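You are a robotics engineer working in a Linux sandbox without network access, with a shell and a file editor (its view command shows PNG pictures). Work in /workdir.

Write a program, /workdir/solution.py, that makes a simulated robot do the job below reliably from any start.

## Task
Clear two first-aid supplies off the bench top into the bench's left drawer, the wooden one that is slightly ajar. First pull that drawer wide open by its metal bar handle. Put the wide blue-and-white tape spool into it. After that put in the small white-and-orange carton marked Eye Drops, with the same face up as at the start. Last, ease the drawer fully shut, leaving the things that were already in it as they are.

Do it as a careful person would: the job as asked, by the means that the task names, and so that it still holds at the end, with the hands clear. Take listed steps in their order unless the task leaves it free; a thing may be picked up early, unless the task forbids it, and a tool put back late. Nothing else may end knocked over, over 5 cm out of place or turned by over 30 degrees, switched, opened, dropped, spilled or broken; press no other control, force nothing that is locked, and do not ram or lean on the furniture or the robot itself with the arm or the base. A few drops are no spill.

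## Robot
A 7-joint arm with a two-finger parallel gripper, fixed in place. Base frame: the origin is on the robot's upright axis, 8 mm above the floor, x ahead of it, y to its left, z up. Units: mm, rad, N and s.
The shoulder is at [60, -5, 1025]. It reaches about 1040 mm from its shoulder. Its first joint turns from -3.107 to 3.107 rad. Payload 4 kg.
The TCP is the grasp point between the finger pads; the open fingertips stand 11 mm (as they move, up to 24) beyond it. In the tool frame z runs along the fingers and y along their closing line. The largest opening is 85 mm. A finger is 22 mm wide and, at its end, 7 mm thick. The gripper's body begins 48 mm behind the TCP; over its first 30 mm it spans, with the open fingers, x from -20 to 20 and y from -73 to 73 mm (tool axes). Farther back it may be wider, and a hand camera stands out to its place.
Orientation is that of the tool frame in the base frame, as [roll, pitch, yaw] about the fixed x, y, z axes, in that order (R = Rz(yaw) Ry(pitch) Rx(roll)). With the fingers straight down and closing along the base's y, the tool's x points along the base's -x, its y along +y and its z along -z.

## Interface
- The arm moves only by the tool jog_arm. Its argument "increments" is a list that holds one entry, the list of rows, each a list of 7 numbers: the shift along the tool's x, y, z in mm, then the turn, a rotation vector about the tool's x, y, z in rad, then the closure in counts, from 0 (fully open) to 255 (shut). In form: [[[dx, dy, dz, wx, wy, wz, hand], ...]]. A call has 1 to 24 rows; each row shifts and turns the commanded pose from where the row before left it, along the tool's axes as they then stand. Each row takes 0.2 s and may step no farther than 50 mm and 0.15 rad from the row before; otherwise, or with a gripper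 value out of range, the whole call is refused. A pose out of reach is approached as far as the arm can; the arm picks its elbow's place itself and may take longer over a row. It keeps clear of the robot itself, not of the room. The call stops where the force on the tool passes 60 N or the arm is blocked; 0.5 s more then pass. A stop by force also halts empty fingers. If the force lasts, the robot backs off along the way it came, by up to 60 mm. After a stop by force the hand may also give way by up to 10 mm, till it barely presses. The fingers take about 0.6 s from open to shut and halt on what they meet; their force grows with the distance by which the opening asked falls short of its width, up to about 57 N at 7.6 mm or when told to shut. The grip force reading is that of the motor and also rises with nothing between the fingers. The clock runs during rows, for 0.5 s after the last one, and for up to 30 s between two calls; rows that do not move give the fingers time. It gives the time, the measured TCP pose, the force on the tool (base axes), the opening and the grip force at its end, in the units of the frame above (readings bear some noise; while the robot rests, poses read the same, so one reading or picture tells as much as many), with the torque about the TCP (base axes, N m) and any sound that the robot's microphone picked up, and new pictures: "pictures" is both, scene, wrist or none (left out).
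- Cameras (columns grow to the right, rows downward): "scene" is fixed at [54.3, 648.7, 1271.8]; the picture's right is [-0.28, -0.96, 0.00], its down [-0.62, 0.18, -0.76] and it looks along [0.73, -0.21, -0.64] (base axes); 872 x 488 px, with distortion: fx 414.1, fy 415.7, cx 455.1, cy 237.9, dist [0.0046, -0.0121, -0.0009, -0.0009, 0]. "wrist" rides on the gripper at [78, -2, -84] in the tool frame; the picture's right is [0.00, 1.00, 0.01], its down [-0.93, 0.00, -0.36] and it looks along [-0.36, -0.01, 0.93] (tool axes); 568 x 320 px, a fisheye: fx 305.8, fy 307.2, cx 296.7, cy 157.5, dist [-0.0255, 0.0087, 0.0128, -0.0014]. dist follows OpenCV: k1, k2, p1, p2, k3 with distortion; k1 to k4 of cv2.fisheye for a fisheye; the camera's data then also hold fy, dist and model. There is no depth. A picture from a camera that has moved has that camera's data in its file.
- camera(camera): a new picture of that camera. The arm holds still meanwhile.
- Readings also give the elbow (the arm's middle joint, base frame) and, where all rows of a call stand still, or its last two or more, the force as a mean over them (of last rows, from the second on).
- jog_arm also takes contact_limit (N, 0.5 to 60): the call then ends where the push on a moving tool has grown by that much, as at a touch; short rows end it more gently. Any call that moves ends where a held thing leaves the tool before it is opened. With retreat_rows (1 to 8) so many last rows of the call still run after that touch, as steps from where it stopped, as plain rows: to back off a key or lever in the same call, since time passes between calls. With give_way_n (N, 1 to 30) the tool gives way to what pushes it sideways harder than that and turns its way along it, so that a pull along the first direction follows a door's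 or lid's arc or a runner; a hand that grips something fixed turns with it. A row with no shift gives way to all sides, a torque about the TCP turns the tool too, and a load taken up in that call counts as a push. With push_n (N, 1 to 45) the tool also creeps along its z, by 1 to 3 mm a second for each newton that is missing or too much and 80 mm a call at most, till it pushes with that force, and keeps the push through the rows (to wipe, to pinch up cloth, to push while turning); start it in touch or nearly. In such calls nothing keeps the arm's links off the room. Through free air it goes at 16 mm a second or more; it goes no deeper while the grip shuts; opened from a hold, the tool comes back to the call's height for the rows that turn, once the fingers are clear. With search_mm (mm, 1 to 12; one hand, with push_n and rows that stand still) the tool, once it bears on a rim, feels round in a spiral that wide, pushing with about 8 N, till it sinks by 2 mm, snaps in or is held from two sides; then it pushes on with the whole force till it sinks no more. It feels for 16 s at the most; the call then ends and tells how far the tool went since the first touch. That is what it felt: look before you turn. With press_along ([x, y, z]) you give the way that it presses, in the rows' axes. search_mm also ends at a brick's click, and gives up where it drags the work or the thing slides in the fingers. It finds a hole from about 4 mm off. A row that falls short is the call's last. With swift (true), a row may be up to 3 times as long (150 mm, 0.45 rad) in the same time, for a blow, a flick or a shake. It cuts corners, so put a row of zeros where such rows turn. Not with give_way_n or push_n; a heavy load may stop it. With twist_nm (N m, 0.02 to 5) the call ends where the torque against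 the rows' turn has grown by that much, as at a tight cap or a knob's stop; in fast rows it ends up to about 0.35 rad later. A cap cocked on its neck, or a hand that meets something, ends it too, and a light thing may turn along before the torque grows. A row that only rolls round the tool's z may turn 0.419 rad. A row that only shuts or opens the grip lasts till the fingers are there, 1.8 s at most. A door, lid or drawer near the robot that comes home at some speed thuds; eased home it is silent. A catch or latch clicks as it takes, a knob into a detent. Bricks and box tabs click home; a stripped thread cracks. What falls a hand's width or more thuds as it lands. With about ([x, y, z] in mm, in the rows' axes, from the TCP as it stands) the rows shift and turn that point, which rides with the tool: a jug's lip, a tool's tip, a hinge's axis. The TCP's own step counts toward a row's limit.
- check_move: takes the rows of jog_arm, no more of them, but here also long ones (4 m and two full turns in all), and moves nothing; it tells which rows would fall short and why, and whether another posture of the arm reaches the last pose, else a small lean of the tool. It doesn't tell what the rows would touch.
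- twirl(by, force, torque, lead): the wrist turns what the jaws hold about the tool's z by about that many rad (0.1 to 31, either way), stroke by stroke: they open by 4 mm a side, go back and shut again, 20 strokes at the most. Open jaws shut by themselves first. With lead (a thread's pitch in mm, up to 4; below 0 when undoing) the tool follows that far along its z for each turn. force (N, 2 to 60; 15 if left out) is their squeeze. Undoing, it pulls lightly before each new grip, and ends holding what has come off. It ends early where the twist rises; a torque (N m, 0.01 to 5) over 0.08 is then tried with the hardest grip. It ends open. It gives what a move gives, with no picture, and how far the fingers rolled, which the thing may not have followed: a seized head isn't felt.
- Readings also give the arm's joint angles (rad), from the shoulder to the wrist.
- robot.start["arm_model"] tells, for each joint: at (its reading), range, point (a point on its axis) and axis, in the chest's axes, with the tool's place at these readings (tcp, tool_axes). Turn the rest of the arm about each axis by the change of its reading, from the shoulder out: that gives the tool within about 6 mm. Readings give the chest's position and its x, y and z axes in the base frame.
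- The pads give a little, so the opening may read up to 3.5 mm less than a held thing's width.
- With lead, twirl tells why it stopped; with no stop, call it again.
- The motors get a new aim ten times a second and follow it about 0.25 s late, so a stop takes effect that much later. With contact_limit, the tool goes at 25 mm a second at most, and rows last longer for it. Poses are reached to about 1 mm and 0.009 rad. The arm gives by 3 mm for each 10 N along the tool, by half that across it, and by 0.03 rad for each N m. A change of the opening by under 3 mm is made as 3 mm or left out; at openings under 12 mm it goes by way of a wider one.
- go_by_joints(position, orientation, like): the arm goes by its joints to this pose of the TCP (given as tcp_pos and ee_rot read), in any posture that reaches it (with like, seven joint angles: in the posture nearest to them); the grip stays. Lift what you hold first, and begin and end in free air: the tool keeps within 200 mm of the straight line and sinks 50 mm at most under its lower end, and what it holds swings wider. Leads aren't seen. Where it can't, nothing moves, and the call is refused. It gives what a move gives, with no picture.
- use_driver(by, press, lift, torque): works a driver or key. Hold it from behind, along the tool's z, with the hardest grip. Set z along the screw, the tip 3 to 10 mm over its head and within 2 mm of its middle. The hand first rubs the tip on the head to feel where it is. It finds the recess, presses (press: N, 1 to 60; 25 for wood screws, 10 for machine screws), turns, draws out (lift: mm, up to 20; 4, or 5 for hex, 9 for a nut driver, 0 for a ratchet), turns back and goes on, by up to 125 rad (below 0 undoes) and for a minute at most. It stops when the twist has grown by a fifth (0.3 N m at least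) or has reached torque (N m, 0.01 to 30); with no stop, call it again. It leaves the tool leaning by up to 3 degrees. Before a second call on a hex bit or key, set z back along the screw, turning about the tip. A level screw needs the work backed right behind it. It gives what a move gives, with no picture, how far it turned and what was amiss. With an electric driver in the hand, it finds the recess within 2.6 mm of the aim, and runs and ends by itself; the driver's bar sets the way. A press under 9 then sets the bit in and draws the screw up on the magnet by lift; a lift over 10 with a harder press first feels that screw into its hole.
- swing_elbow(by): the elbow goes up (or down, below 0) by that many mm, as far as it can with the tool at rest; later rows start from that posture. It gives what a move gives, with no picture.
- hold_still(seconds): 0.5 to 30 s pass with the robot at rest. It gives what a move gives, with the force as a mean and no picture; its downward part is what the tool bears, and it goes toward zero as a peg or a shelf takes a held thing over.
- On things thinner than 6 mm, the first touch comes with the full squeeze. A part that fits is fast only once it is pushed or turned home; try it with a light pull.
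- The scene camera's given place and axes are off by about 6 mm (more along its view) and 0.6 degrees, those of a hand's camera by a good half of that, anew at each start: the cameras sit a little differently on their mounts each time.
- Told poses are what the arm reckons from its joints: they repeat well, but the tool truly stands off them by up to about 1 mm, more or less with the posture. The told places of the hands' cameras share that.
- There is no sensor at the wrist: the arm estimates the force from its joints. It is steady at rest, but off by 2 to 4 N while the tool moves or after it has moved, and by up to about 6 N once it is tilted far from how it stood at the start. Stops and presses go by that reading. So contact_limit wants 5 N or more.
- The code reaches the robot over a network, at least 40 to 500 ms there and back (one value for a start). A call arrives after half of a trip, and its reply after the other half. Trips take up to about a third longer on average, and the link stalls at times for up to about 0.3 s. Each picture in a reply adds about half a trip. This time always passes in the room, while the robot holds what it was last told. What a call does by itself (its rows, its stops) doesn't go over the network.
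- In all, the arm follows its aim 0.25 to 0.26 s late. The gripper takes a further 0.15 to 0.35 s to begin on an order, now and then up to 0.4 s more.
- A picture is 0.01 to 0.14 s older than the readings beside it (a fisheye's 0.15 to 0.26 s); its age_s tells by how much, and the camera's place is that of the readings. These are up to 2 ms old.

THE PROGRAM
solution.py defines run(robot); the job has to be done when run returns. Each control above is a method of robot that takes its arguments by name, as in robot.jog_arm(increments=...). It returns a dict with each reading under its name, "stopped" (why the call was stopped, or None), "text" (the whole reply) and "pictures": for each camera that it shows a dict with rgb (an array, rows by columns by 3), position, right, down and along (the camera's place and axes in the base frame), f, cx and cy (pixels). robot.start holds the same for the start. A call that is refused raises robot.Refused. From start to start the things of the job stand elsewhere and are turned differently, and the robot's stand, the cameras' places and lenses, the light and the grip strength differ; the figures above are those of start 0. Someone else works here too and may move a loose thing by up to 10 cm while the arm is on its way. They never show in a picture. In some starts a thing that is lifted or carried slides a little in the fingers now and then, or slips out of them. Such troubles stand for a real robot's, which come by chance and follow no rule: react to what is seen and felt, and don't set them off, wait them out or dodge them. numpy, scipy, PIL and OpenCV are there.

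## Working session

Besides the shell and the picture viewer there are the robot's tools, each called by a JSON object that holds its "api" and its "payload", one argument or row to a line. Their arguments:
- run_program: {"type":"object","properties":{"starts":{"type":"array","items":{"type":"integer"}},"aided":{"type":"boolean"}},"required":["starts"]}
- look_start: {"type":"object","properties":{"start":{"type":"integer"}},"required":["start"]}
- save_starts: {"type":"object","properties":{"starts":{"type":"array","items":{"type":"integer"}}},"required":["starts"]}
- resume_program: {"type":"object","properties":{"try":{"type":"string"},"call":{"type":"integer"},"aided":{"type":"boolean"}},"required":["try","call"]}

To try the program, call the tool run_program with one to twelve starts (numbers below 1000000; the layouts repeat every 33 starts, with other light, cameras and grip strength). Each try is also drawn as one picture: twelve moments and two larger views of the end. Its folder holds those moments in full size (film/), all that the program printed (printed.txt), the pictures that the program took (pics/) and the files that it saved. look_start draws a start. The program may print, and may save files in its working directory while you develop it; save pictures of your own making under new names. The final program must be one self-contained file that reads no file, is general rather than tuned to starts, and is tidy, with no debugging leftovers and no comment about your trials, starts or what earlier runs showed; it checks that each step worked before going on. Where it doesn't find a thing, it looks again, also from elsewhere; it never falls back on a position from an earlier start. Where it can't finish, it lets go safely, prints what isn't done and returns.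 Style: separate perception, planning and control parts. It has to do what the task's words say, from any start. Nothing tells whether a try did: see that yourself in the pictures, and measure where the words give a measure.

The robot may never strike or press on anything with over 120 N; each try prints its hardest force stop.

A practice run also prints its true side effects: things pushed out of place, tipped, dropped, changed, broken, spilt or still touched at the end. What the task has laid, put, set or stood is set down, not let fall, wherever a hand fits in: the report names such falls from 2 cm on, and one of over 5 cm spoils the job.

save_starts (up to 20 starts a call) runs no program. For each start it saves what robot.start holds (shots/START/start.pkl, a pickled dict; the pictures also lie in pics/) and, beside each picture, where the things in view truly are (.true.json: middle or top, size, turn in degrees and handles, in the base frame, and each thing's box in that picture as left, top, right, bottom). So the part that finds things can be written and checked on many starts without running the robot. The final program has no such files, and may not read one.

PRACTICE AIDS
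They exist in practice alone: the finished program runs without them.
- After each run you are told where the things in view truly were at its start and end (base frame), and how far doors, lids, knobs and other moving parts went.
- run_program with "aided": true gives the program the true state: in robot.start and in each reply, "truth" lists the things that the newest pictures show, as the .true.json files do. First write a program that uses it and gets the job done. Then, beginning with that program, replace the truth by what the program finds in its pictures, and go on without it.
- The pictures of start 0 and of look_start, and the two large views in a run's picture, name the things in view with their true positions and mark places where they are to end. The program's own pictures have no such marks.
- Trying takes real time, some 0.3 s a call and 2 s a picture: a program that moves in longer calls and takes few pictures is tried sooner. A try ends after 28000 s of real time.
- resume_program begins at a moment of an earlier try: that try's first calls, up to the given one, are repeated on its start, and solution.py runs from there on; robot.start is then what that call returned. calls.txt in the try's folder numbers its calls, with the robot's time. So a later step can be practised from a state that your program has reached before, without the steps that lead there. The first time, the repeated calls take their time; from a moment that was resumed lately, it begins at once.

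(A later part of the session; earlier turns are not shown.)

```bash
cd /workdir/dev && cat p6_items.py hooks.py
```

```text
    # -- the spool and the carton

    def map_drawer(self):
        """Looks along the open drawer and maps its floor."""
        bench = self.bench
        bar = self.bar - self.pulled * bench.inward
        views = []
        for side in bench.side(bar) + np.linspace(-230, 230, 5):
            spot = bench.point(-self.pulled / 2, side)
            views.append(self.look(spot + 160 * UP, spot - 160 * UP, direct=bool(views)))
        drawer = self.drawer = self.drawer or measure_drawer(views, bench, bar)
        self.inside = Surface(views, bench, drawer.floor, (drawer.front, drawer.back), (drawer.right, drawer.left))

    def close_ups(self, spot):
        """Three views of a spot from different sides."""
        outward = level(bearing(spot - SHOULDER))
        eyes = [spot + ahead * outward + aside * np.cross(UP, outward) for ahead, aside in ((-20, 90), (-20, -90), (-110, 0))]
        return [self.look(at_height(eye, self.bench.top + 215), spot) for eye in eyes]

    def find_item(self, name):
        """Finds an item on the bench top, looking from ever more places; returns it and a map of the top."""
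        bench, middle = self.bench, self.bench.side(self.bar)
        depths, sides = (-10, 600), (middle - 700, middle + 380)
        grid = bench.point(*np.mgrid[depths[0]:depths[1]:2.0, sides[0]:sides[1]:2.0], 27)
        for depth, asides in ((180, (100, -100, -300)), (320, (-450, -150, 150)), (60, (220, 0, -220, -440))):
            survey = [self.look(bench.point(depth - 80, middle + aside, 380), bench.point(depth, middle + aside), direct=False)
                      for aside in asides]
            spots = sorted((spot for view in survey for spot in spot_items(name, view, grid, 2.0)), key=lambda spot: -spot[0])
            for _, near in spots[:2]:
                views = self.close_ups(near)
                item = fit_item(name, views, near, bench.top)
                if item:
                    return item, Surface(survey + views, bench, bench.top, depths, sides)
        raise Failure(f"the {name} was not found on the bench top")

    def holding(self):
        return self.arm.squeeze > HOLDING_FORCE / 2 and self.arm.opening > 15

    def pick_up(self, item, grasp, heading):
        """Grips an item gently, after a last look at it, and lifts it."""
        arm = self.arm
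        above = grasp.pose(at_height(item.foot, self.bench.top + CARRY_HEIGHT), heading)
        self.travel(*above)
        arm.rest()
        seen = fit_item(item.name, [arm.view()], item.foot, item.foot[2], item.height)
        if not seen or np.linalg.norm(seen.foot - item.foot) > 6 or abs(wrap(seen.yaw - item.yaw, np.pi)) > 6 * DEG:
            raise Failure(f"the {item.name} is no longer where it was seen")
        arm.grip(grasp.width + APPROACH_GAP)
        if not arm.move(*grasp.pose(item.foot, heading), speed=25, contact_limit=8):
            raise Failure(f"the fingers met something on their way round the {item.name}")
        self.close_on(grasp.width)
        self.carry(*above, speed=80)

    def close_on(self, width):
        """Closes a little further each time till the grip just holds; small steps need a run-up."""
        for short in (0.5, 2.5, 4.5, 6.5):
            self.arm.grip(width - short)
            if self.arm.squeeze > HOLDING_FORCE:
                return
            self.arm.grip(width + 4)
        raise Failure("the fingers closed on nothing")

    def carry(self, position, axes, speed=150.0):
        arrived = self.arm.go(position, axes, speed)
        if not self.holding():
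            raise Failure("the item slipped out of the fingers")
        if not arrived:
            raise Failure("the hand was held up on its way")

    def set_down(self, grasp, place):
        """Lowers the held item till it is felt to stand, and lets go of it."""
        arm = self.arm
        self.carry(*grasp.pose(at_height(place.foot, self.bench.top + CARRY_HEIGHT), place.heading))
        self.carry(*grasp.pose(place.foot + CARRY_HEIGHT * UP, place.heading))
        position, axes = grasp.pose(place.foot, place.heading)
        if arm.move(position + 16 * UP, axes, speed=25, contact_limit=8):
            arm.move(position - 10 * UP, axes, speed=CREEP, contact_limit=6)
        arm.grip(grasp.width + RELEASE_GAP)
        arm.move(arm.position + 45 * UP, speed=60)
        self.rise()
        arm.grip(FULL_OPENING)

    def move_item(self, name):
        """Takes an item off the bench top to the drawer, or nearer if it lies far; returns it as set down."""
        bench, drawer, inside = self.bench, self.drawer, self.inside
        item, top = self.find_item(name)
        grasp, heading = plan_grasp(item, top, bench.top + CARRY_HEIGHT)
        place = plan_drawer_place(item, grasp, inside, drawer)
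        direct = place.margin > 0.75 * GOOD_MARGIN or grasp.lean == 0
        if not direct:
            place = plan_place(item, grasp, top, top.room(without=item), enough=45)
        self.pick_up(item, grasp, heading)
        if direct:
            side = np.clip(bench.side(item.foot + place.foot) / 2, drawer.right + 80, drawer.left - 80)
            self.carry(*grasp.pose(bench.point(0, side, CARRY_HEIGHT), place.heading))
        self.set_down(grasp, place)
        return replace(item, foot=place.foot, yaw=place.heading - grasp.turn)

    def stow(self, name):
        """Puts an item into the open drawer and sees that it lies there."""
        if self.inside is None:
            self.map_drawer()
        for _ in range(6):
            try:
                item = self.move_item(name)
            except Failure as failure:
                print(f"Trying again: {failure}.")
                self.rise()
                self.arm.grip(FULL_OPENING)
                if 'not found' in str(failure):
                    self.map_drawer()
                    return
                continue
            if item.foot[2] < self.bench.top - 50:
                _TAG[0] = 'check_' + name
                fit_item(name, self.close_ups(item.foot), item.foot, item.foot[2], item.height)
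                self.map_drawer()
                return
        raise Failure(f"the {name} could not be put into the drawer")


def run(robot):
    job = Job(robot)
    try:
        job.open_drawer()
        job.stow("spool")
        job.stow("carton")
        opened = job.pulled
        job.shut_drawer()
    finally:
        B = job.bench
        pickle.dump(dict(pulled=locals().get('opened', job.pulled), bench=(B.yaw, B.offset, B.top), bar=job.bar, shift=job.arm.camera_shift), open('state.pkl', 'wb'))

# ---- development hooks ----
import pickle, atexit
np.set_printoptions(suppress=True,precision=1,linewidth=200)
_LOG=[]; _TXT=open('trace.txt','w'); _TAG=['']
def note(*a): print(*a,file=_TXT,flush=True)
class _Spy:
    def __init__(s,r): s._r=r; s.start=r.start; s.Refused=r.Refused; s.last=r.start
    def __getattr__(s,n):
        f=getattr(s._r,n)
        def g(**kw):
            try: out=f(**kw)
            except Exception as e: note('   !!',n,e); raise
            if n=='camera':
                _LOG.append(dict(tag=_TAG[0],cam=kw['camera'],pic=out['pictures'][kw['camera']],truth=out.get('truth'),st={k:v for k,v in s.last.items() if k not in('pictures','truth')}))
                note('   pic',len(_LOG)-1,_TAG[0],kw['camera'])
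            elif 'tcp_pos' in out:
                s.last=out
                note('   ',n[:3],len(kw['increments'][0]) if 'increments' in kw else '',{k:round(v,1) for k,v in kw.items() if isinstance(v,(int,float))} or '','t',out['time_s'],out['tcp_pos'],'F',out['ft_force'],'w',out['grip_width'],out['grip_force'],'q',np.array(out['joint angles']),(out['stopped'] or '').replace('the force on the tool changed by as much as was asked','TOUCH').split(';')[0][:150],[l for l in out['text'].split('\n') if 'sound' in l or 'heard' in l or 'short' in l] or '')
            return out
        return g
def _traced(owner,name,tag=False):
    f=owner[name] if isinstance(owner,dict) else getattr(owner,name)
    def g(*a,**k):
        if tag: old=_TAG[0]; _TAG[0]=name; note('>>',name)
        try: out=f(*a,**k)
        except Failure as e: note('<< FAIL',name,e); raise
        finally:
            if tag: _TAG[0]=old
        note('<<',name,' '.join(repr(out).replace('np.float64','').split())[:400]); return out
    owner.__setitem__(name,g) if isinstance(owner,dict) else setattr(owner,name,g)
for _n in ('fit_bench','left_end','meeting_point','plan_bar_hold','camera_shift','fit_spool','fit_carton','plan_grasp','plan_place'):
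    if _n in globals(): _traced(globals(),_n)
for _n,_f in list(vars(Job).items()):
    if callable(_f) and not _n.startswith('_') and _n not in('look','reach','holding','bar_pose','rise','travel','close_ups'): _traced(Job,_n,True)
_carry=Job.carry
def _c(self,*a,**k):
    try: _carry(self,*a,**k)
    finally:
        old=_TAG[0]; _TAG[0]='held'; self.arm.view(); _TAG[0]=old
        for t in _LOG[-1]['truth'] or []:
            if t['name'] in('tape spool','eye drop carton'):
                d=self.arm.axes.T@(t['centre']-self.arm.position)
                if np.linalg.norm(d)<60: note('HELD',t['name'],d,'tilt',t['tilt'],t['size'])
Job.carry=_c
_run=run
def run(robot):
    try: _run(_Spy(robot))
    finally: pickle.dump(_LOG,open('log.pkl','wb'))
```

```bash
cd /workdir/dev && cat p2_items.py
```

```text
# ---------------------------------------------------------------------------
# Perception: the spool and the carton
# ---------------------------------------------------------------------------

@dataclass
class Item:
    """An upright spool or carton; `foot` is the middle of its underside, `yaw` along its length."""
    name: str
    foot: np.ndarray
    yaw: float
    length: float
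    width: float
    height: float

    def outline(self, margin=0.0):
        """The corners of its plan view, from its middle."""
        if self.name == "spool":
            return np.array([level(a) for a in np.arange(0, 360, 15) * DEG]) * (self.width / 2 + margin)
        half = np.array([level(self.yaw) * (self.length / 2 + margin),
                         level(self.yaw + np.pi / 2) * (self.width / 2 + margin)])
        return np.array([[1, 1], [1, -1], [-1, -1], [-1, 1]]) @ half


def level_patch(centre, reach, step=1.0):
    """A horizontal square grid of points: columns run along x, rows along y."""
    y, x = np.mgrid[-reach:reach + step / 2:step, -reach:reach + step / 2:step]
    return np.stack([x, y, np.zeros_like(x)], -1) + centre


def relative_colours(view, points):
    """Log colours at a grid of points against their median, which cancels light and colour cast."""
    colours, shown = view.rectify(points)
    if shown.sum() < 50:
        return np.zeros_like(colours), shown
    return (colours - np.median(colours[shown], axis=0)) * shown[..., None], shown


def climb(score, start, steps):
    """Pattern search for the parameters that maximise a score."""
    best = np.array(start, float)
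    moves = np.vstack([np.zeros(len(best)), np.diag(steps), -np.diag(steps)])
    for scale in (2.0, 1.0, 0.5, 0.2):
        for _ in range(25):
            choice = int(np.argmax([score(best + scale * move) for move in moves]))
            if choice == 0:
                break
            best += scale * moves[choice]
    return best, score(best)


def ring_mean(image, inner, outer):
    """The mean of an image over a ring round each pixel."""
    radius = np.hypot(*np.mgrid[-outer:outer + 1, -outer:outer + 1])
    ring = ((radius >= inner) & (radius <= outer)).astype(np.float32)
    return cv2.filter2D(image.astype(np.float32), -1, ring / ring.sum())


def spot_items(name, view, points, step):
    """Places on a level grid that look like the item's top, as (score, point), best first."""
    colours, shown = relative_colours(view, points)
    red, green, blue = np.moveaxis(colours, -1, 0)

    def around(image, inner, outer):
        return ring_mean(image, inner / step, int(round(outer / step)))

    if name == "spool":
        navy = (blue - green > 0.35) & (blue - red > 0.45) & (green < -0.25)
        score = around(navy, 11, 16) - 1.5 * around(blue - red > 0.3, 32, 44)
    else:
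        orange = (red - green > 0.17) & (red - blue > 0.22) & (red > -0.3)
        coloured = (np.abs(red - green) > 0.12) | (np.abs(red - blue) > 0.18)
        score = np.minimum(4 * around(orange, 0, 16), 1.0) - 2.0 * around(coloured, 40, 56)
        score += 0.2 * around(orange, 0, 26)
    peaks = (score == ndimage.maximum_filter(score, int(70 / step))) & (score > 0.4) & shown
    return sorted(zip(score[peaks], points[peaks]), key=lambda spot: -spot[0])


def agreeing_height(views, points, heights):
    """The height at which a level grid of points looks most alike from all views, and how alike."""
    def detail(view, z):
        colours, shown = view.rectify(points * [1, 1, 0] + z * UP)
        light = colours[..., 1] * shown
        fine, coarse = (blur(light, sigma) / (blur(shown, sigma) + 1e-4) for sigma in (1.0, 3.0))
        return np.tanh((fine - coarse) / 0.04), blur(shown, 3.0) > 0.9

    def agreement(z):
        details = [detail(view, z) for view in views]
        pairs = [(a[seen & too], b[seen & too]) for (a, seen), (b, too) in combinations(details, 2)]
        return sum(2 * a @ b for a, b in pairs) / (sum(a @ a + b @ b for a, b in pairs) + 1e-6)

    scores = [agreement(z) for z in heights]
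    return float(heights[np.argmax(scores)]), float(max(scores))


def fit_spool(views, near, ground, height=None):
    """Fits the blue ring on top of a spool that stands at level `ground`; None if there is none."""
    circle = np.array([level(a) for a in np.arange(0, 360, 10) * DEG])
    blues = []
    for view in views:
        colours, shown = view.rectify(level_patch(at_height(near, ground), 80, 4))
        if shown.mean() > 0.3:
            blueness = view.log[..., 2] - view.log[..., 0] - np.median((colours[..., 2] - colours[..., 0])[shown])
            blues.append((view, np.clip(blueness, 0, 1.0), np.exp(view.log[..., 2] - np.median(colours[shown][:, 2]))))
    if len(blues) < (1 if height else 2):
        return None

    def ring(x, band):
        total = 0.0
        for view, blueness, light in blues:
            radii = np.array([x[3] - band, x[3] + band, 0.48 * x[3] + band, 0.48 * x[3] - band])
            pixels = view.project(x[:3] + radii[:, None, None] * circle)
            outer, inner = sample(blueness, pixels[:2]), sample(light, pixels[2:])
            total += np.mean(outer[0] - outer[1]) + np.mean(np.clip(inner[0] - inner[1], -0.1, 0.5))
        return total / len(blues)

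    starts = [np.array([*xy, ground + (height or 26), 19.0]) for xy in grid_around(near[:2], 24, 4)]
    best = max(starts, key=lambda x: ring(x, 4.0))
    for band in (3.0, 1.0):
        best, score = climb(lambda x: ring(x, band), best, [1, 1, 0 if height else 2, 1])
    if score < 0.45 or not 14 < best[3] < 27 or not 17 < best[2] - ground < 40:
        return None
    across = 2 * best[3] - 1.0          # the blue bleeds outward in the picture
    return Item("spool", at_height(best, ground), 0.0, across, across, best[2] - ground)


def fit_carton(views, near, ground, height=None):
    """Fits the top face of a carton that lies at level `ground`; None if there is none."""
    if height:
        top, likeness = ground + height, 1.0
    else:
        top, likeness = agreeing_height(views, level_patch(near, 30, 1.5), ground + np.arange(12.0, 70.0))
    reach, step = 70, 0.5
    faces = []
    for view in views:
        colours, shown = relative_colours(view, level_patch(at_height(near, top), reach, step))
        face = colours[..., 0] + 0.8 * np.maximum(colours[..., 0] - colours[..., 1], 0)
        faces.append(np.clip(cv2.morphologyEx(face, cv2.MORPH_CLOSE, disc(3)), -0.3, 0.4))
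    face = np.median(faces, axis=0)
    run = np.linspace(-0.85, 0.85, 14)
    rim = np.array([[[s, t] for t in run] for s in (1, -1)] + [[[t, s] for t in run] for s in (1, -1)])
    outward = np.array([[1, 0], [-1, 0], [0, 1], [0, -1]])[:, None]

    def contrasts(centres, yaw, size, band):
        turn = np.array([level(yaw)[:2], level(yaw + np.pi / 2)[:2]])
        inside, outside = (sample(face, (centres[:, None, None] + (rim * size / 2 + k * outward) @ turn + reach) / step)
                           for k in (-band, band))
        return (inside - outside).mean(-1)

    def rectangle(x, band):
        return contrasts(x[None, :2], x[2], x[3:], band)[0]

    centres, starts = grid_around(np.zeros(2), 24, 2), []
    for yaw in np.arange(0, 180, 6) * DEG:
        sides = contrasts(centres, yaw, np.array([54, 31]), 4.0)
        scores = sides.mean(1) + sides.min(1)
        starts.append((scores.max(), np.array([*centres[np.argmax(scores)], yaw, 54, 31])))
    best = max(starts, key=lambda start: start[0])[1]
    for band in (2.5, 1.0):
        best, _ = climb(lambda x: rectangle(x, band).mean(), best, [1, 1, 2 * DEG, 1.5, 1.5])
    if likeness < 0.25 or rectangle(best, 1.5).min() < 0.05 or not (42 < best[3] < 68 and 22 < best[4] < 40):
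        return None
    return Item("carton", at_height(near[:2] + best[:2], ground), *best[2:], top - ground)


def fit_item(name, views, near, ground, height=None):
    """Measures an item close to `near`; one view is enough where its height is known."""
    return (fit_spool if name == "spool" else fit_carton)(views, near, ground, height)


# ---------------------------------------------------------------------------
# Perception: free room on the bench top and in the drawer
# ---------------------------------------------------------------------------

def foreign_pixels(view, points):
    """Marks what differs from the surface that most of these points lie on."""
    pixels = view.project(points).reshape(-1, 2)
    pixels = pixels[view.shows(pixels)]
    if len(pixels) < 200:
        return np.ones_like(view.hidden)
    colours = blur(view.log, 1.0)
    tint = colours[..., :2] - colours[..., 1:]
    tint -= np.median(sample(tint, pixels), axis=0)
    foreign = (np.abs(tint.sum(-1)) > 0.2) | (np.abs(tint[..., 0] - 0.6 * tint[..., 1]) > 0.13)
    light = colours.mean(-1)
    foreign |= cv2.morphologyEx(light, cv2.MORPH_BLACKHAT, disc(3)) > 0.2
    plain = ~foreign & (view.hidden == 0)
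    foreign |= light - blur(light * plain, 14) / (blur(plain, 14) + 1e-4) > 0.3
    foreign = cv2.morphologyEx(foreign.astype(np.uint8), cv2.MORPH_OPEN, disc(1))
    return cv2.morphologyEx(foreign, cv2.MORPH_CLOSE, disc(6))


class Surface:
    """A map of what lies on a level surface; rows run along the bench's depth, columns to its left."""

    CELL = 2.0

    def __init__(self, views, bench, z, depths, sides):
        self.bench, self.z = bench, z
        self.corner = np.array([depths[0], sides[0]])
        self.depth, self.side = np.mgrid[depths[0]:depths[1]:self.CELL, sides[0]:sides[1]:self.CELL]
        self.points = bench.point(self.depth, self.side, z - bench.top)
        masks = [foreign_pixels(view, self.points).astype(np.float32) for view in views]
        self.taken = np.zeros(self.depth.shape, np.uint8)
        for height in (0.0, 12.0, 24.0):
            empty = np.zeros(self.depth.shape, bool)
            for view, mask in zip(views, masks):
                pixels = view.project(self.points + height * UP)
                empty |= view.shows(pixels) & (sample(mask, pixels) < 0.3)
            self.taken |= ~empty
        self.taken = cv2.morphologyEx(self.taken, cv2.MORPH_OPEN, disc(1))

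    def cells(self, offsets):
        """Base-frame offsets as (column, row) steps."""
        return np.stack([offsets @ self.bench.left, offsets @ self.bench.inward], -1) / self.CELL

    def cell_of(self, points):
        return self.cells(points - self.points[0, 0])

    def cover(self, item, margin):
        """The cells under an item."""
        corners = self.cell_of(item.foot + item.outline(margin))
        return cv2.fillConvexPoly(np.zeros_like(self.taken), np.round(corners).astype(np.int32), 1)

    def room(self, without=None, besides=None):
        """Each cell's distance to the nearest thing, below zero inside one."""
        taken = self.taken.copy()
        if without:
            taken &= 1 - self.cover(without, 7.0)
            taken = cv2.morphologyEx(taken, cv2.MORPH_OPEN, disc(1))
        if besides:
            taken |= self.cover(besides, 12.0)
        taken[[0, -1]], taken[:, [0, -1]] = 1, 1
        distance = ndimage.distance_transform_edt(1 - taken) - ndimage.distance_transform_edt(taken)
        return (self.CELL * distance).astype(np.float32)


@dataclass
class Drawer:
    """The open drawer's inside, in the bench's frame."""
    front: float
    back: float
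    right: float
    left: float
    floor: float


def measure_drawer(views, bench, bar):
    """The inside of the open drawer whose handle is at `bar`; its walls are of pale wood."""
    front, back, middle = bench.depth(bar) + 66, -18.0, bench.side(bar)
    sink = bench.top - bar[2]
    depth, side = np.mgrid[front + 30:back - 50:2.0, -420:420.1:2.0]
    wood, seen = np.zeros(side.shape[1]), np.zeros(side.shape[1])
    for view in views:
        colours, shown = view.rectify(bench.point(depth, middle + side, -0.53 * sink))
        warmth = blur(colours[..., 0] - colours[..., 2], 1.0)
        inside = shown & (np.abs(side) < 230)
        if inside.sum() > 200:
            weight = shown * np.exp(-np.abs(bench.side(view.position) - middle - side) / 50)
            wood += (weight * (warmth > np.percentile(warmth[inside], 65) - 0.2)).sum(0)
            seen += weight.sum(0)
    wood, seen = wood + wood[::-1], seen + seen[::-1]
    beyond = (side[0] > 200) & (wood <= 0.25 * seen)
    half = (side[0][beyond].min() if beyond.any() else 200.0) - 14
    depth, side = np.mgrid[front + 10:back - 30:2.0, -half + 20:half - 20:2.0]
    points = bench.point(depth, middle + side, -1.5 * sink)
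    bare = [view.without(cv2.dilate(foreign_pixels(view, points), disc(3))) for view in views]
    floor, likeness = agreeing_height(bare, points, bench.top - np.arange(1.25 * sink, 1.8 * sink, 1.5))
    if likeness < 0.4:
        raise Failure("the drawer's floor was not made out")
    return Drawer(front, back, middle - half, middle + half, floor)
```

```bash
cd /workdir/dev && cat p3_plan.py p3b_plan.py; cat rep.py data.py lib.py t_v.py t_tr.py
```

```text
# ---------------------------------------------------------------------------
# Planning: reach, viewpoints and the hold on the handle
# ---------------------------------------------------------------------------

STAND = np.array([[-130.0, -155.0, 670.0], [165.0, 215.0, 745.0]])   # the plate under the arm
BAR_AHEAD = 8.0           # the bar lies this far beyond the TCP, to keep the tips off the drawer
BAR_OPENING = 28.0
LOW_SLOPE = 33 * DEG      # flat enough for the hand to pass under the bench top
LONGEST_PULL = 330.0


def wrist_distance(position, axes):
    return np.linalg.norm(position - WRIST_TO_TCP * axes[:, 2] - SHOULDER, axis=-1)


def reachable(position, axes, spare=0.0):
    distance = wrist_distance(position, axes)
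    return (distance > WRIST_REACH[0] + spare) & (distance < WRIST_REACH[1] - spare)


def within_reach(position, axes):
    """This position, drawn level toward the robot as far as the arm's length asks for."""
    inward = -level(bearing(position - SHOULDER))
    nearer = position + np.arange(0.0, 200.0, 5.0)[:, None] * inward
    return nearer[np.argmax(wrist_distance(nearer, axes) < WRIST_REACH[1])]


def stand_clearance(position, axes):
    """The distance from the hand's axis to the robot's own stand."""
    points = position - np.linspace(0, WRIST_TO_TCP, 8)[:, None] * axes[:, 2]
    return float(np.linalg.norm(points - np.clip(points, *STAND), axis=1).min())


def roll_from_arm(position, axes):
    """The bearing of the camera's side, counted from the way that the arm points."""
    return wrap(bearing(axes[:, 0]) - bearing(position - SHOULDER))


def viewing_pose(mount, eye, target):
    """A tool pose that puts the camera near `eye` with `target` in the clear part of its picture."""
    place, tilt = mount
    outward = bearing(eye - SHOULDER)
    for back in np.arange(0.0, 500.0, 20.0):
        for turn in np.array([0, 30, -30, 60, -60, 90, -90]) * DEG:
            spot = eye - back * level(outward)
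            sight = target - spot
            lean = tilt - 4 * DEG + np.arctan2(sight @ level(outward + turn), -sight[2])
            axes = tool_axes(outward + turn, min(lean, 65 * DEG))
            if reachable(spot - axes @ place, axes, spare=15):
                return spot - axes @ place, axes
    raise Failure("no viewpoint is within reach")


@dataclass
class BarHold:
    """A way to hold the bar: the camera's side along it, a swing along it, the slope when open."""
    bench: Bench
    sign: int
    swing: float
    open_slope: float

    def pose(self, bar, slope, back=0.0):
        """The tool pose, sloping down by `slope`, that stands `back` short of holding the bar."""
        z = self.bench.inward * np.cos(slope) - UP * np.sin(slope)
        x = self.bench.left * self.sign
        axes = np.column_stack([x, np.cross(z, x), z]) @ Rotation.from_euler("y", self.swing).as_matrix()
        return bar - (BAR_AHEAD + back) * axes[:, 2], axes

    def slope(self, pulled):
        return float(np.interp(pulled, [40.0, 220.0], [LOW_SLOPE, self.open_slope]))


def plan_bar_hold(bench, bar):
    """The hold that leaves the arm most room over the drawer's whole travel."""
    def cost(hold):
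        poses = [hold.pose(bar - pulled * bench.inward, hold.slope(pulled), back)
                 for pulled, back in ((-50, 0), (0, 70), (100, 0), (200, 0),
                                      (LONGEST_PULL - 15, 0), (LONGEST_PULL - 15, 35))]
        distances = [wrist_distance(*pose) for pose in poses]
        return (max(0, 380 - min(distances)) + 2 * max(0, max(distances) - 680)
                + 2 * max(0, 110 - min(stand_clearance(*pose) for pose in poses))
                + 2 * max(0, max(abs(roll_from_arm(*pose)) for pose in poses) / DEG - 90)
                + 0.6 * abs(hold.swing) / DEG + 0.5 * abs(hold.open_slope / DEG - 55))

    return min((BarHold(bench, sign, swing * DEG, slope * DEG) for sign in (1, -1)
                for swing in (-30, -20, -10, 0, 10, 20, 30) for slope in (50, 55, 60)), key=cost)


# ---------------------------------------------------------------------------
# Planning: grasps and places
# ---------------------------------------------------------------------------

HAND_BOXES = [((-20, 20), (-70, 70), (-100, -48)),      # knuckles
              ((-38, 38), (-45, 45), (-150, -78)),      # palm
              ((-57, -38), (-25, 25), (-125, -88)),     # cable box
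              ((38, 105), (-30, 30), (-122, -80)),      # camera
              ((-48, 80), (-48, 48), (-170, -145)),     # flange
              ((-48, 48), (-48, 48), (-350, -170))]     # wrist
TIP_CLEARANCE = 5.0       # between the fingertips and what the item stands on
GRIP_HEIGHT = 18.0        # where the pads' middle line meets the item's axis
CLUTTER_HEIGHT = 38.0     # lower parts of the hand have to keep off other things
MOST_LEAN = 64 * DEG
APPROACH_GAP = 24.0       # how much wider than the item the fingers come down
RELEASE_GAP = 8.0         # and how much wider they let go
GOOD_MARGIN = 14.0


@dataclass
class Grasp:
    """A hold on an upright item; `turn` is the tool's heading less the item's yaw."""
    turn: float
    lean: float
    width: float

    def pose(self, foot, heading):
        axes = tool_axes(heading, self.lean)
        beyond = (GRIP_HEIGHT - TIP_CLEARANCE - PAD_HALF_WIDTH * abs(np.sin(self.lean))) / np.cos(self.lean)
        return foot + GRIP_HEIGHT * UP + (beyond - fingertip(self.width)) * axes[:, 2], axes

    def hand(self, heading, gap):
        """Points on the hand's edges, from the item's foot, with the fingers `gap` wider than the item."""
        opening = min(self.width + gap, FULL_OPENING)
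        tip, half = fingertip(opening), opening / 2
        backs = [((-PAD_HALF_WIDTH, PAD_HALF_WIDTH), (-half - 13, half + 13), (tip - PAD_LENGTH, tip - 7))]
        edges = [np.linspace(a, b, 12) for box in finger_boxes(opening) + backs + HAND_BOXES
                 for a, b in combinations(box_corners(box), 2) if np.count_nonzero(a != b) == 1]
        position, axes = self.pose(np.zeros(3), heading)
        return np.concatenate(edges) @ axes.T + position


@dataclass
class Place:
    """Where an item's foot goes, the tool's heading there, and the room that is left all round."""
    foot: np.ndarray
    heading: float
    margin: float


def plan_grasp(item, surface, carry_height):
    """The most upright grasp within reach that keeps off other things, and the tool's heading."""
    outward = bearing(item.foot - SHOULDER)
    if item.name == "spool":
        options = [(outward + turn, 0.0, item.width, 0.0) for turn in np.arange(-90, 91, 15) * DEG]
    else:
        options = [(item.yaw + (90 * quarter + skew) * DEG, 90 * quarter * DEG,
                    item.length if quarter % 2 else item.width, 10 * (quarter % 2) + 3 * abs(skew))
                   for quarter in range(4) for skew in (0, -12, 12, -24, 24)]
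    room = surface.room(without=item)
    best, best_cost = None, np.inf
    for heading, turn, width, cost in options:
        roll = abs(wrap(heading - outward)) / DEG
        for lean in np.arange(0, MOST_LEAN + DEG, 4 * DEG):
            grasp = Grasp(turn, lean, width)
            feet = np.array([item.foot, at_height(item.foot, carry_height)])
            if roll < 105 and reachable(*grasp.pose(feet, heading), spare=5).all():
                hand = grasp.hand(heading, APPROACH_GAP)
                margin = sample(room, surface.cell_of(item.foot + hand[hand[:, 2] < CLUTTER_HEIGHT])).min()
                cost += lean / DEG + 0.05 * roll + 4 * max(0.0, 10 - margin)
                if cost < best_cost:
                    best, best_cost = (grasp, heading), cost
                break
    if best is None:
        raise Failure(f"the {item.name} is out of reach")
    return best


def wall_margins(surface, drawer, hand):
    """For each cell, how far the hand over it stays from the drawer's walls and the bench top."""
    bench = surface.bench
    low = hand[hand[:, 2] < bench.top - surface.z + 12]
    depths, sides = low @ bench.inward, low @ bench.left
    return np.minimum.reduce([surface.depth + depths.min() - drawer.front, drawer.back - surface.depth - depths.max(),
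                              surface.side + sides.min() - drawer.right, drawer.left - surface.side - sides.max()])


def plan_place(item, grasp, surface, room, drawer=None, enough=GOOD_MARGIN):
    """The place with the most room, up to `enough`, for the item and the hand that lets it go."""
    lifted = surface.points * [1, 1, 0] + (surface.bench.top + 60) * UP
    outward = np.arctan2(lifted[..., 1] - SHOULDER[1], lifted[..., 0] - SHOULDER[0])
    handy = reachable(*replace(grasp, lean=0.0).pose(lifted, 0.0), spare=20)
    way = np.linalg.norm(surface.points - item.foot, axis=-1)
    best, best_score = None, -np.inf
    for heading in surface.bench.yaw + np.arange(0, 360, 15) * DEG:
        hand = grasp.hand(heading, RELEASE_GAP)
        shapes = [surface.cells(points) for points in (hand[hand[:, 2] < CLUTTER_HEIGHT],
                                                       replace(item, yaw=heading - grasp.turn).outline())]
        reach = int(max(np.abs(shape).max() for shape in shapes)) + 2
        footprint = np.zeros((2 * reach + 1,) * 2, np.uint8)
        for shape in shapes:
            cv2.fillConvexPoly(footprint, cv2.convexHull(np.round(shape + reach).astype(np.int32)), 1)
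        margins = cv2.erode(room, footprint)
        if drawer:
            margins = np.minimum(margins, wall_margins(surface, drawer, hand))
        roll = np.abs(wrap(heading - outward)) / DEG
        scores = np.minimum(margins, enough) + 0.1 * margins - 0.004 * way - 0.01 * roll
        scores[~(handy & (roll < 110) & reachable(*grasp.pose(lifted, heading), spare=20))] = -np.inf
        cell = np.unravel_index(np.argmax(scores), scores.shape)
        if scores[cell] > best_score:
            best, best_score = Place(surface.points[cell], heading, float(margins[cell])), scores[cell]
    if best is None:
        raise Failure(f"no place for the {item.name} is within reach")
    return best


def plan_drawer_place(item, grasp, surface, drawer):
    """A place in the drawer; the spool leaves the best one for the carton, which is larger."""
    kept = None
    if item.name == "spool":
        carton = Item("carton", item.foot, 0.0, 1.5 * item.width, 0.85 * item.width, item.height)
        place = plan_place(carton, Grasp(0.0, 0.0, carton.width), surface, surface.room(), drawer)
        kept = replace(carton, foot=place.foot, yaw=place.heading)
    return plan_place(item, grasp, surface, surface.room(besides=kept), drawer)


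import sys,glob,re,pickle,os
import numpy as np
for d in sorted(glob.glob('/workdir/runs/'+sys.argv[1]+'*'),key=lambda d:(d.split('_')[0],int(d.split('start')[1]))):
    L=open(d+'/trace.txt').read().split('\n'); out=[os.path.basename(d)]
    for l in L:
        t=re.search(r' t ([\d.]+)',l)
        if l.startswith('<< plan_grasp'): out.append('lean%d'%round(float(re.search(r'lean=\(?([-\d.]+)',l).group(1))*57.3))
        if l.startswith('<< plan_place'): m='m%.0f'%float(re.search(r'margin=([-\d.]+)',l).group(1))
        if l.startswith('>> pick_up'): out.append(m); H=[]
        if l.startswith('HELD'): H.append([float(x) for x in re.search(r'\[(.*?)\]',l).group(1).split()]+[float(re.search(r'tilt (\d+)',l).group(1))])
        if l.startswith('<< close_on'): out.append('sq'+re.search(r' w [\d.]+ ([\d.]+)',prev).group(1))
        if l.startswith('<< set_down') and H: out.append('slid%.0f/tilt%d'%(np.linalg.norm(np.subtract(H[-1],H[0])[:3]),H[-1][3]))
        if l.startswith('<< fit_') and l.endswith('None'): out.append(l[3:].replace(' ','='))
        if 'heard' in l: out.append('%s@%s'%(re.search(r'heard: ([^\']*)',l).group(1).upper(),t.group(1)))
        if 'stopped' in l and 'TOUCH' not in l and t: out.append('[%s@%s]'%(l[l.index('stopped'):][:80],t.group(1)))
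        if l.startswith('<< FAIL') and not prev.startswith('<< FAIL'): out.append('[%s]'%l[3:])
        if l.startswith('   !!'): out.append('[%s]'%l[3:60])
        if l.startswith('SHUT'): out.append('shut%.1f'%float(l.split()[1]))
        if l.startswith('>> stow'): out.append('|')
        prev=l
    print(*out)
import glob, pickle, os, time
from lib import mosaic
def src(*fs): return ''.join(open('/workdir/dev/'+f).read() for f in fs)
exec(src(*sorted(os.path.basename(f) for f in glob.glob('/workdir/dev/p[0-4]*.py'))))
class Run:
    def __init__(s,d):
        s.name=os.path.basename(d); s.L=pickle.load(open(d+'/log.pkl','rb'))
        if os.path.exists(d+'/state.pkl'):
            s.S=pickle.load(open(d+'/state.pkl','rb')); s.bench=Bench(*s.S['bench']); s.bar=s.S['bar']; s.shift=s.S['shift']; s.pulled=s.S.get('pulled')
    def view(s,l):
        v=View(l['pic'])
        if l['cam']=='wrist':
            R=Rotation.from_euler('xyz',l['st']['ee_rot']).as_matrix(); v.position+=R@s.shift; v.tool=(np.array(l['st']['tcp_pos']),R)
            for b in finger_boxes(l['st']['grip_width']): v.hide(box_corners(b)@R.T+l['st']['tcp_pos'],12)
        return v
    def views(s,tag): return [s.view(l) for l in s.L if l['tag']==tag]
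    def truth(s,name):
        for l in s.L:
            for t in l['truth'] or []:
                if t['name']==name: return t
def runs(pat): return [Run(d) for d in sorted(glob.glob('/workdir/runs/'+pat)) if os.path.exists(d+'/state.pkl')]
def show(c): return 255*np.clip((np.exp(c)-6)/np.percentile(np.exp(c),99),0,1)**.7
import pickle, json, numpy as np, cv2
from scipy.spatial.transform import Rotation as Rot
np.set_printoptions(suppress=True,precision=1,linewidth=200)
class View:
    def __init__(s,p):
        s.rgb=np.asarray(p['rgb']); s.pos=np.array(p['position'],float)
        s.R=np.array([p['right'],p['down'],p['along']],float)
        s.K=np.array([[p['f'],0,p['cx']],[0,p.get('fy',p['f']),p['cy']],[0,0,1.]])
        s.dist=np.array(p['dist'],float); s.fish=p['model']=='fisheye'
    def project(s,P):
        q=(np.asarray(P,float)-s.pos)@s.R.T
        x,y,z=q[...,0],q[...,1],q[...,2]
        k=s.dist
        if s.fish:
            r=np.hypot(x,y)+1e-9; t=np.arctan2(r,z); t2=t*t
            g=t*(1+t2*(k[0]+t2*(k[1]+t2*(k[2]+t2*k[3]))))/r
            u,v=x*g,y*g; bad=t>1.35
        else:
            zz=np.maximum(z,1e-6);a,b=x/zz,y/zz; r2=np.minimum(a*a+b*b,9)
            g=1+r2*(k[0]+r2*(k[1]+r2*k[4]))
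            u=a*g+2*k[2]*a*b+k[3]*(r2+2*a*a); v=b*g+k[2]*(r2+2*b*b)+2*k[3]*a*b; bad=(r2>2.2)|(z<=0)
        out=np.stack([u*s.K[0,0]+s.K[0,2],v*s.K[1,1]+s.K[1,2]],-1)
        out[bad]=-1e4
        return out
    def rays(s,px):
        px=np.asarray(px,float).reshape(-1,1,2)
        n=(cv2.fisheye.undistortPoints(px,s.K,s.dist) if s.fish else cv2.undistortPoints(px,s.K,s.dist)).reshape(-1,2)
        d=np.c_[n,np.ones(len(n))]@s.R
        return d/np.linalg.norm(d,axis=1,keepdims=True)
    def onz(s,px,z):
        d=s.rays(px); return s.pos+d*((z-s.pos[2])/d[:,2:])
    def warp(s,P):
        m=s.project(P).astype(np.float32)
        return cv2.remap(s.rgb,m[...,0],m[...,1],cv2.INTER_LINEAR)
def shot(n):
    d=pickle.load(open(f'/workdir/shots/{n}/start.pkl','rb'))
    t=json.load(open(f'/workdir/shots/{n}/pics/000_scene.true.json'))['things']
    return d,t
def mosaic(ims,cols,path,scale=1):
    h=max(i.shape[0] for i in ims); w=max(i.shape[1] for i in ims); rows=-(-len(ims)//cols)
    M=np.zeros((rows*h,cols*w,3),np.uint8)
    for k,i in enumerate(ims):
        if i.ndim==2: i=np.dstack([i]*3)
        M[k//cols*h:k//cols*h+i.shape[0],k%cols*w:k%cols*w+i.shape[1]]=np.clip(i,0,255)
    if scale!=1: M=cv2.resize(M,None,fx=scale,fy=scale,interpolation=cv2.INTER_AREA if scale<1 else cv2.INTER_CUBIC)
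    cv2.imwrite('/workdir/pics/'+path,M[...,::-1])
from data import *
import sys
r=runs(sys.argv[1])[0]
mosaic([v.rgb for v in r.views(sys.argv[2])],int(sys.argv[3]) if len(sys.argv)>3 else 2,'b.png',1.3)
from data import *
import sys
for d in sorted(glob.glob('/workdir/runs/'+sys.argv[1])):
    L=pickle.load(open(d+'/log.pkl','rb')); last={}
    for k,l in enumerate(L):
        for t in l['truth'] or []:
            n=t['name']
            if n in('tape spool','eye drop carton'):
                c=np.array(t['centre']); held=l['tag']=='held'
                if n in last and not held and not last[n][1] and np.linalg.norm(c-last[n][0])>4: print(os.path.basename(d),n,'moved',last[n][0],'->',c,'yaw',last[n][2],t['yaw'],'tilt',t['tilt'],'pics',last[n][3],k,l['tag'],l['st']['time_s'],l['st']['tcp_pos'])
                last[n]=(c,held,t['yaw'],k)
```

```bash
cd /workdir/dev && cat p1_bench.py p1b_bar.py; cat x_crush.py; ls ../runs | tail -50
```

```text
# ---------------------------------------------------------------------------
# Perception: the bench and its handle
# ---------------------------------------------------------------------------

def rim_edges(view):
    """Points where dark wood meets something pale.

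    Returns for each its horizontal run per unit of drop below the camera, and the
    bearing from the wood to the pale side if the edge is a level one.
    """
    light = blur(view.log[..., 1:].mean(-1), 0.9)
    gradient = np.stack(np.gradient(light)[::-1], -1)
    strength = np.linalg.norm(gradient, axis=-1)
    rows, columns = np.nonzero(strength > 0.04)
    pixels = np.column_stack([columns, rows]).astype(float)
    across = unit(gradient[rows, columns])
    before, here, after = (sample(strength, pixels + k * across) for k in (-1, 0, 1))
    shift = 0.5 * (before - after) / np.minimum(before - 2 * here + after, -1e-9)
    pixels += across * np.clip(shift, -1, 1)[:, None]
    redness = blur(view.log[..., 0] - view.log[..., 1], 1.2)
    dark, pale = pixels - 3.5 * across, pixels + 3.5 * across
    keep = ((here >= before) & (here > after) & view.shows(dark) & view.shows(pale)
            & (sample(redness, dark) - sample(redness, pale) > 0.04)
            & (sample(light, pale) - sample(light, dark) > 0.2))
    if not keep.any():
        return np.zeros((0, 2)), np.zeros(0)
    pixels, across = pixels[keep], across[keep]
    rays = view.rays(pixels)
    normal = np.cross(rays, view.rays(pixels + across[:, ::-1] * [1, -1]))
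    normal *= np.sign(np.sum(normal * view.rays(pixels + across), 1))[:, None]
    down = rays[:, 2] < -0.12
    return rays[down, :2] / -rays[down, 2:], np.arctan2(normal[down, 1], normal[down, 0])


def guess_benches(views):
    """Likely front edges of the bench, best first, by voting over bearing, distance and height."""
    edges = [rim_edges(view) for view in views]
    tops = np.arange(570.0, 900.0, 8.0)
    bins = np.arange(200.0, 1000.0, 6.0)
    found = []
    for yaw in np.arange(-135, 135.1, 0.75) * DEG:
        inward, votes = level(yaw)[:2], np.zeros((len(tops), len(bins)))
        for view, (runs, facing) in zip(views, edges):
            slopes = np.sort(runs[np.abs(wrap(facing - yaw)) < 14 * DEG] @ inward)
            drop = np.maximum(view.position[2] - tops, 1.0)[:, None]
            ahead = bins - view.position[:2] @ inward
            slack = 0.008 * (drop ** 2 + ahead ** 2) / drop + 3.0
            votes += np.sqrt(np.searchsorted(slopes, (ahead + slack) / drop)
                             - np.searchsorted(slopes, (ahead - slack) / drop))
        rows, columns = np.nonzero(votes >= 0.98 * votes.max())
        middle = len(rows) // 2
        found.append((votes.max(), Bench(yaw, bins[columns[middle]], tops[rows[middle]])))
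    benches = []
    for votes, bench in sorted(found, key=lambda entry: -entry[0]):
        if votes > 10 and all(abs(wrap(bench.yaw - other.yaw)) > 25 * DEG for other in benches):
            benches.append(bench)
    return benches[:3]


def edge_points(view, edges, bench, slack):
    """The runs and places of those edge points that lie on the bench's front edge."""
    runs, facing = edges
    drop = view.position[2] - bench.top
    points = view.position + np.column_stack([runs, -np.ones(len(runs))]) * drop
    slant = np.hypot(drop, bench.depth(view.position)) / drop
    keep = (np.abs(wrap(facing - bench.yaw)) < 20 * DEG) & (np.abs(bench.depth(points)) < slack * slant)
    return runs[keep], points[keep]


def left_end(views, bench, slack):
    """The side coordinate up to which the front edge can be followed to the left."""
    sides = np.concatenate([bench.side(edge_points(view, rim_edges(view), bench, slack)[1])
                            for view in views])
    counts, limits = np.histogram(sides, np.arange(-1600, 1600, 20.0))
    solid = ndimage.binary_opening(counts >= 2, np.ones(4))
    if not solid.any():
        raise Failure("the bench's front edge is not in sight")
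    return float(limits[np.nonzero(solid)[0][-1] + 1])


def fit_bench(views):
    """The bench's frame from hand camera views that see its edge at different angles, or None."""
    guesses = guess_benches(views)
    if not guesses:
        return None
    bench, edges = guesses[0], [rim_edges(view) for view in views]
    for slack in (10.0, 5.0, 3.0):
        runs = [edge_points(view, edge, bench, slack)[0] for view, edge in zip(views, edges)]
        if sum(len(run) > 60 for run in runs) < 2:
            return None

        def misses(x):
            return np.concatenate([
                (view.position[:2] + run * (view.position[2] - x[2])) @ level(x[0])[:2] - x[1]
                for view, run in zip(views, runs)])

        bench = Bench(*optimize.least_squares(misses, [bench.yaw, bench.offset, bench.top],
                                              loss="cauchy", x_scale=[0.003, 1, 1]).x)
    return bench


def find_bar(view, bench, near):
    """The ray to the middle of a metal bar that shows against wood close to `near`, or None."""
    sight = unit(near - view.position)
    across = unit(np.cross(sight, bench.left))
    offsets, sides = np.mgrid[-90:91, -240:241].astype(float)
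    plane = near + sides[..., None] * bench.left + offsets[..., None] * across
    colours, shown = view.rectify(plane)
    colours = cv2.blur(colours, (7, 1))
    blue, greyness = colours[..., 2], colours[..., 2] - colours[..., 0]
    upright = np.ones((23, 1), np.uint8)
    metal = (cv2.morphologyEx(greyness, cv2.MORPH_TOPHAT, upright)
             + 0.3 * np.minimum(cv2.morphologyEx(blue, cv2.MORPH_TOPHAT, upright), 0.8))
    mask = cv2.morphologyEx(((metal > 0.25) & shown).astype(np.uint8), cv2.MORPH_OPEN,
                            np.ones((4, 15), np.uint8))
    count, labels, boxes, _ = cv2.connectedComponentsWithStats(mask)
    best, best_score = None, 0.0
    for label in range(1, count):
        first, row, length, height, area = boxes[label]
        ends = [max(first - 6, 0), min(first + length + 6, mask.shape[1] - 1)]
        score = metal[labels == label].sum()
        if (85 < length < 190 and height < 30 and 5 < area / length < 17
                and shown[row + height // 2, ends].all() and score > best_score):
            rows = np.arange(max(row - 4, 0), min(row + height + 4, len(mask)))
            profile = np.median(metal[rows, first + length // 4:first + 3 * length // 4], 1)
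            weights = np.clip(profile / profile.max() - 0.35, 0, 0.3)
            middle = np.array([[first + (length - 1) / 2, rows @ weights / weights.sum()]])
            best, best_score = sample(plane, middle)[0], score
    return None if best is None else unit(best - view.position)


def meeting_point(origins, rays):
    """The point closest to some rays, and the most that one of them misses it by."""
    across = np.array([np.eye(3) - np.outer(ray, ray) for ray in rays])
    point = np.linalg.solve(across.sum(0), np.einsum("nij,nj->i", across, origins))
    misses = np.einsum("nij,nj->ni", across, point - np.array(origins))
    return point, float(np.linalg.norm(misses, axis=1).max())


def run(robot):
    A=Arm(robot)
    def probe(start):
        for ask in np.arange(start,10,-2/3):
            A.grip(ask+4); A.grip(ask)
            if A.squeeze>1.2: return ask,A.opening
    ask,W=probe(A.opening-22); print('touch',round(ask,1),W,A.squeeze)
    for mode,err in (('o',3.0),('t',3.9),('o',3.7),('o',4.3),('o',2.6),('o',1.0)):
        F=[];O=[]
        for k in range(20):
            A.grip(W+4+k%5)
            if mode=='t': A.grip(W-0.7)
            A.grip(W-err); f=A.squeeze; h='crack' in A.reading['text']; A.rest(3); h|='crack' in A.reading['text']
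            F.append(round(max(f,A.squeeze))); O.append(A.opening)
            if h or A.opening<W-1.3: print(mode,err,F,O[-3:],'CRACK'*h); A.grip(W+15); return
        print(mode,err,sorted(F)[::3]+[max(F)],min(O),max(O))
    A.grip(W+15)
011_start1
011_start12
011_start16
011_start20
011_start21
011_start29
011_start3
011_start30
011_start4
011_start7
011_start9
012_start0
012_start21
012_start22
012_start29
013_start29
014_start0
015_start0
016_start0
017_start0
018_start0
019_start1
019_start10
019_start11
019_start12
019_start2
019_start3
019_start4
019_start5
019_start6
019_start7
019_start8
019_start9
020_start13
020_start14
020_start15
020_start16
020_start17
020_start18
020_start19
020_start20
020_start23
020_start24
020_start25
020_start26
021_start18
022_start18
023_start18
024_start17
025_start16
```

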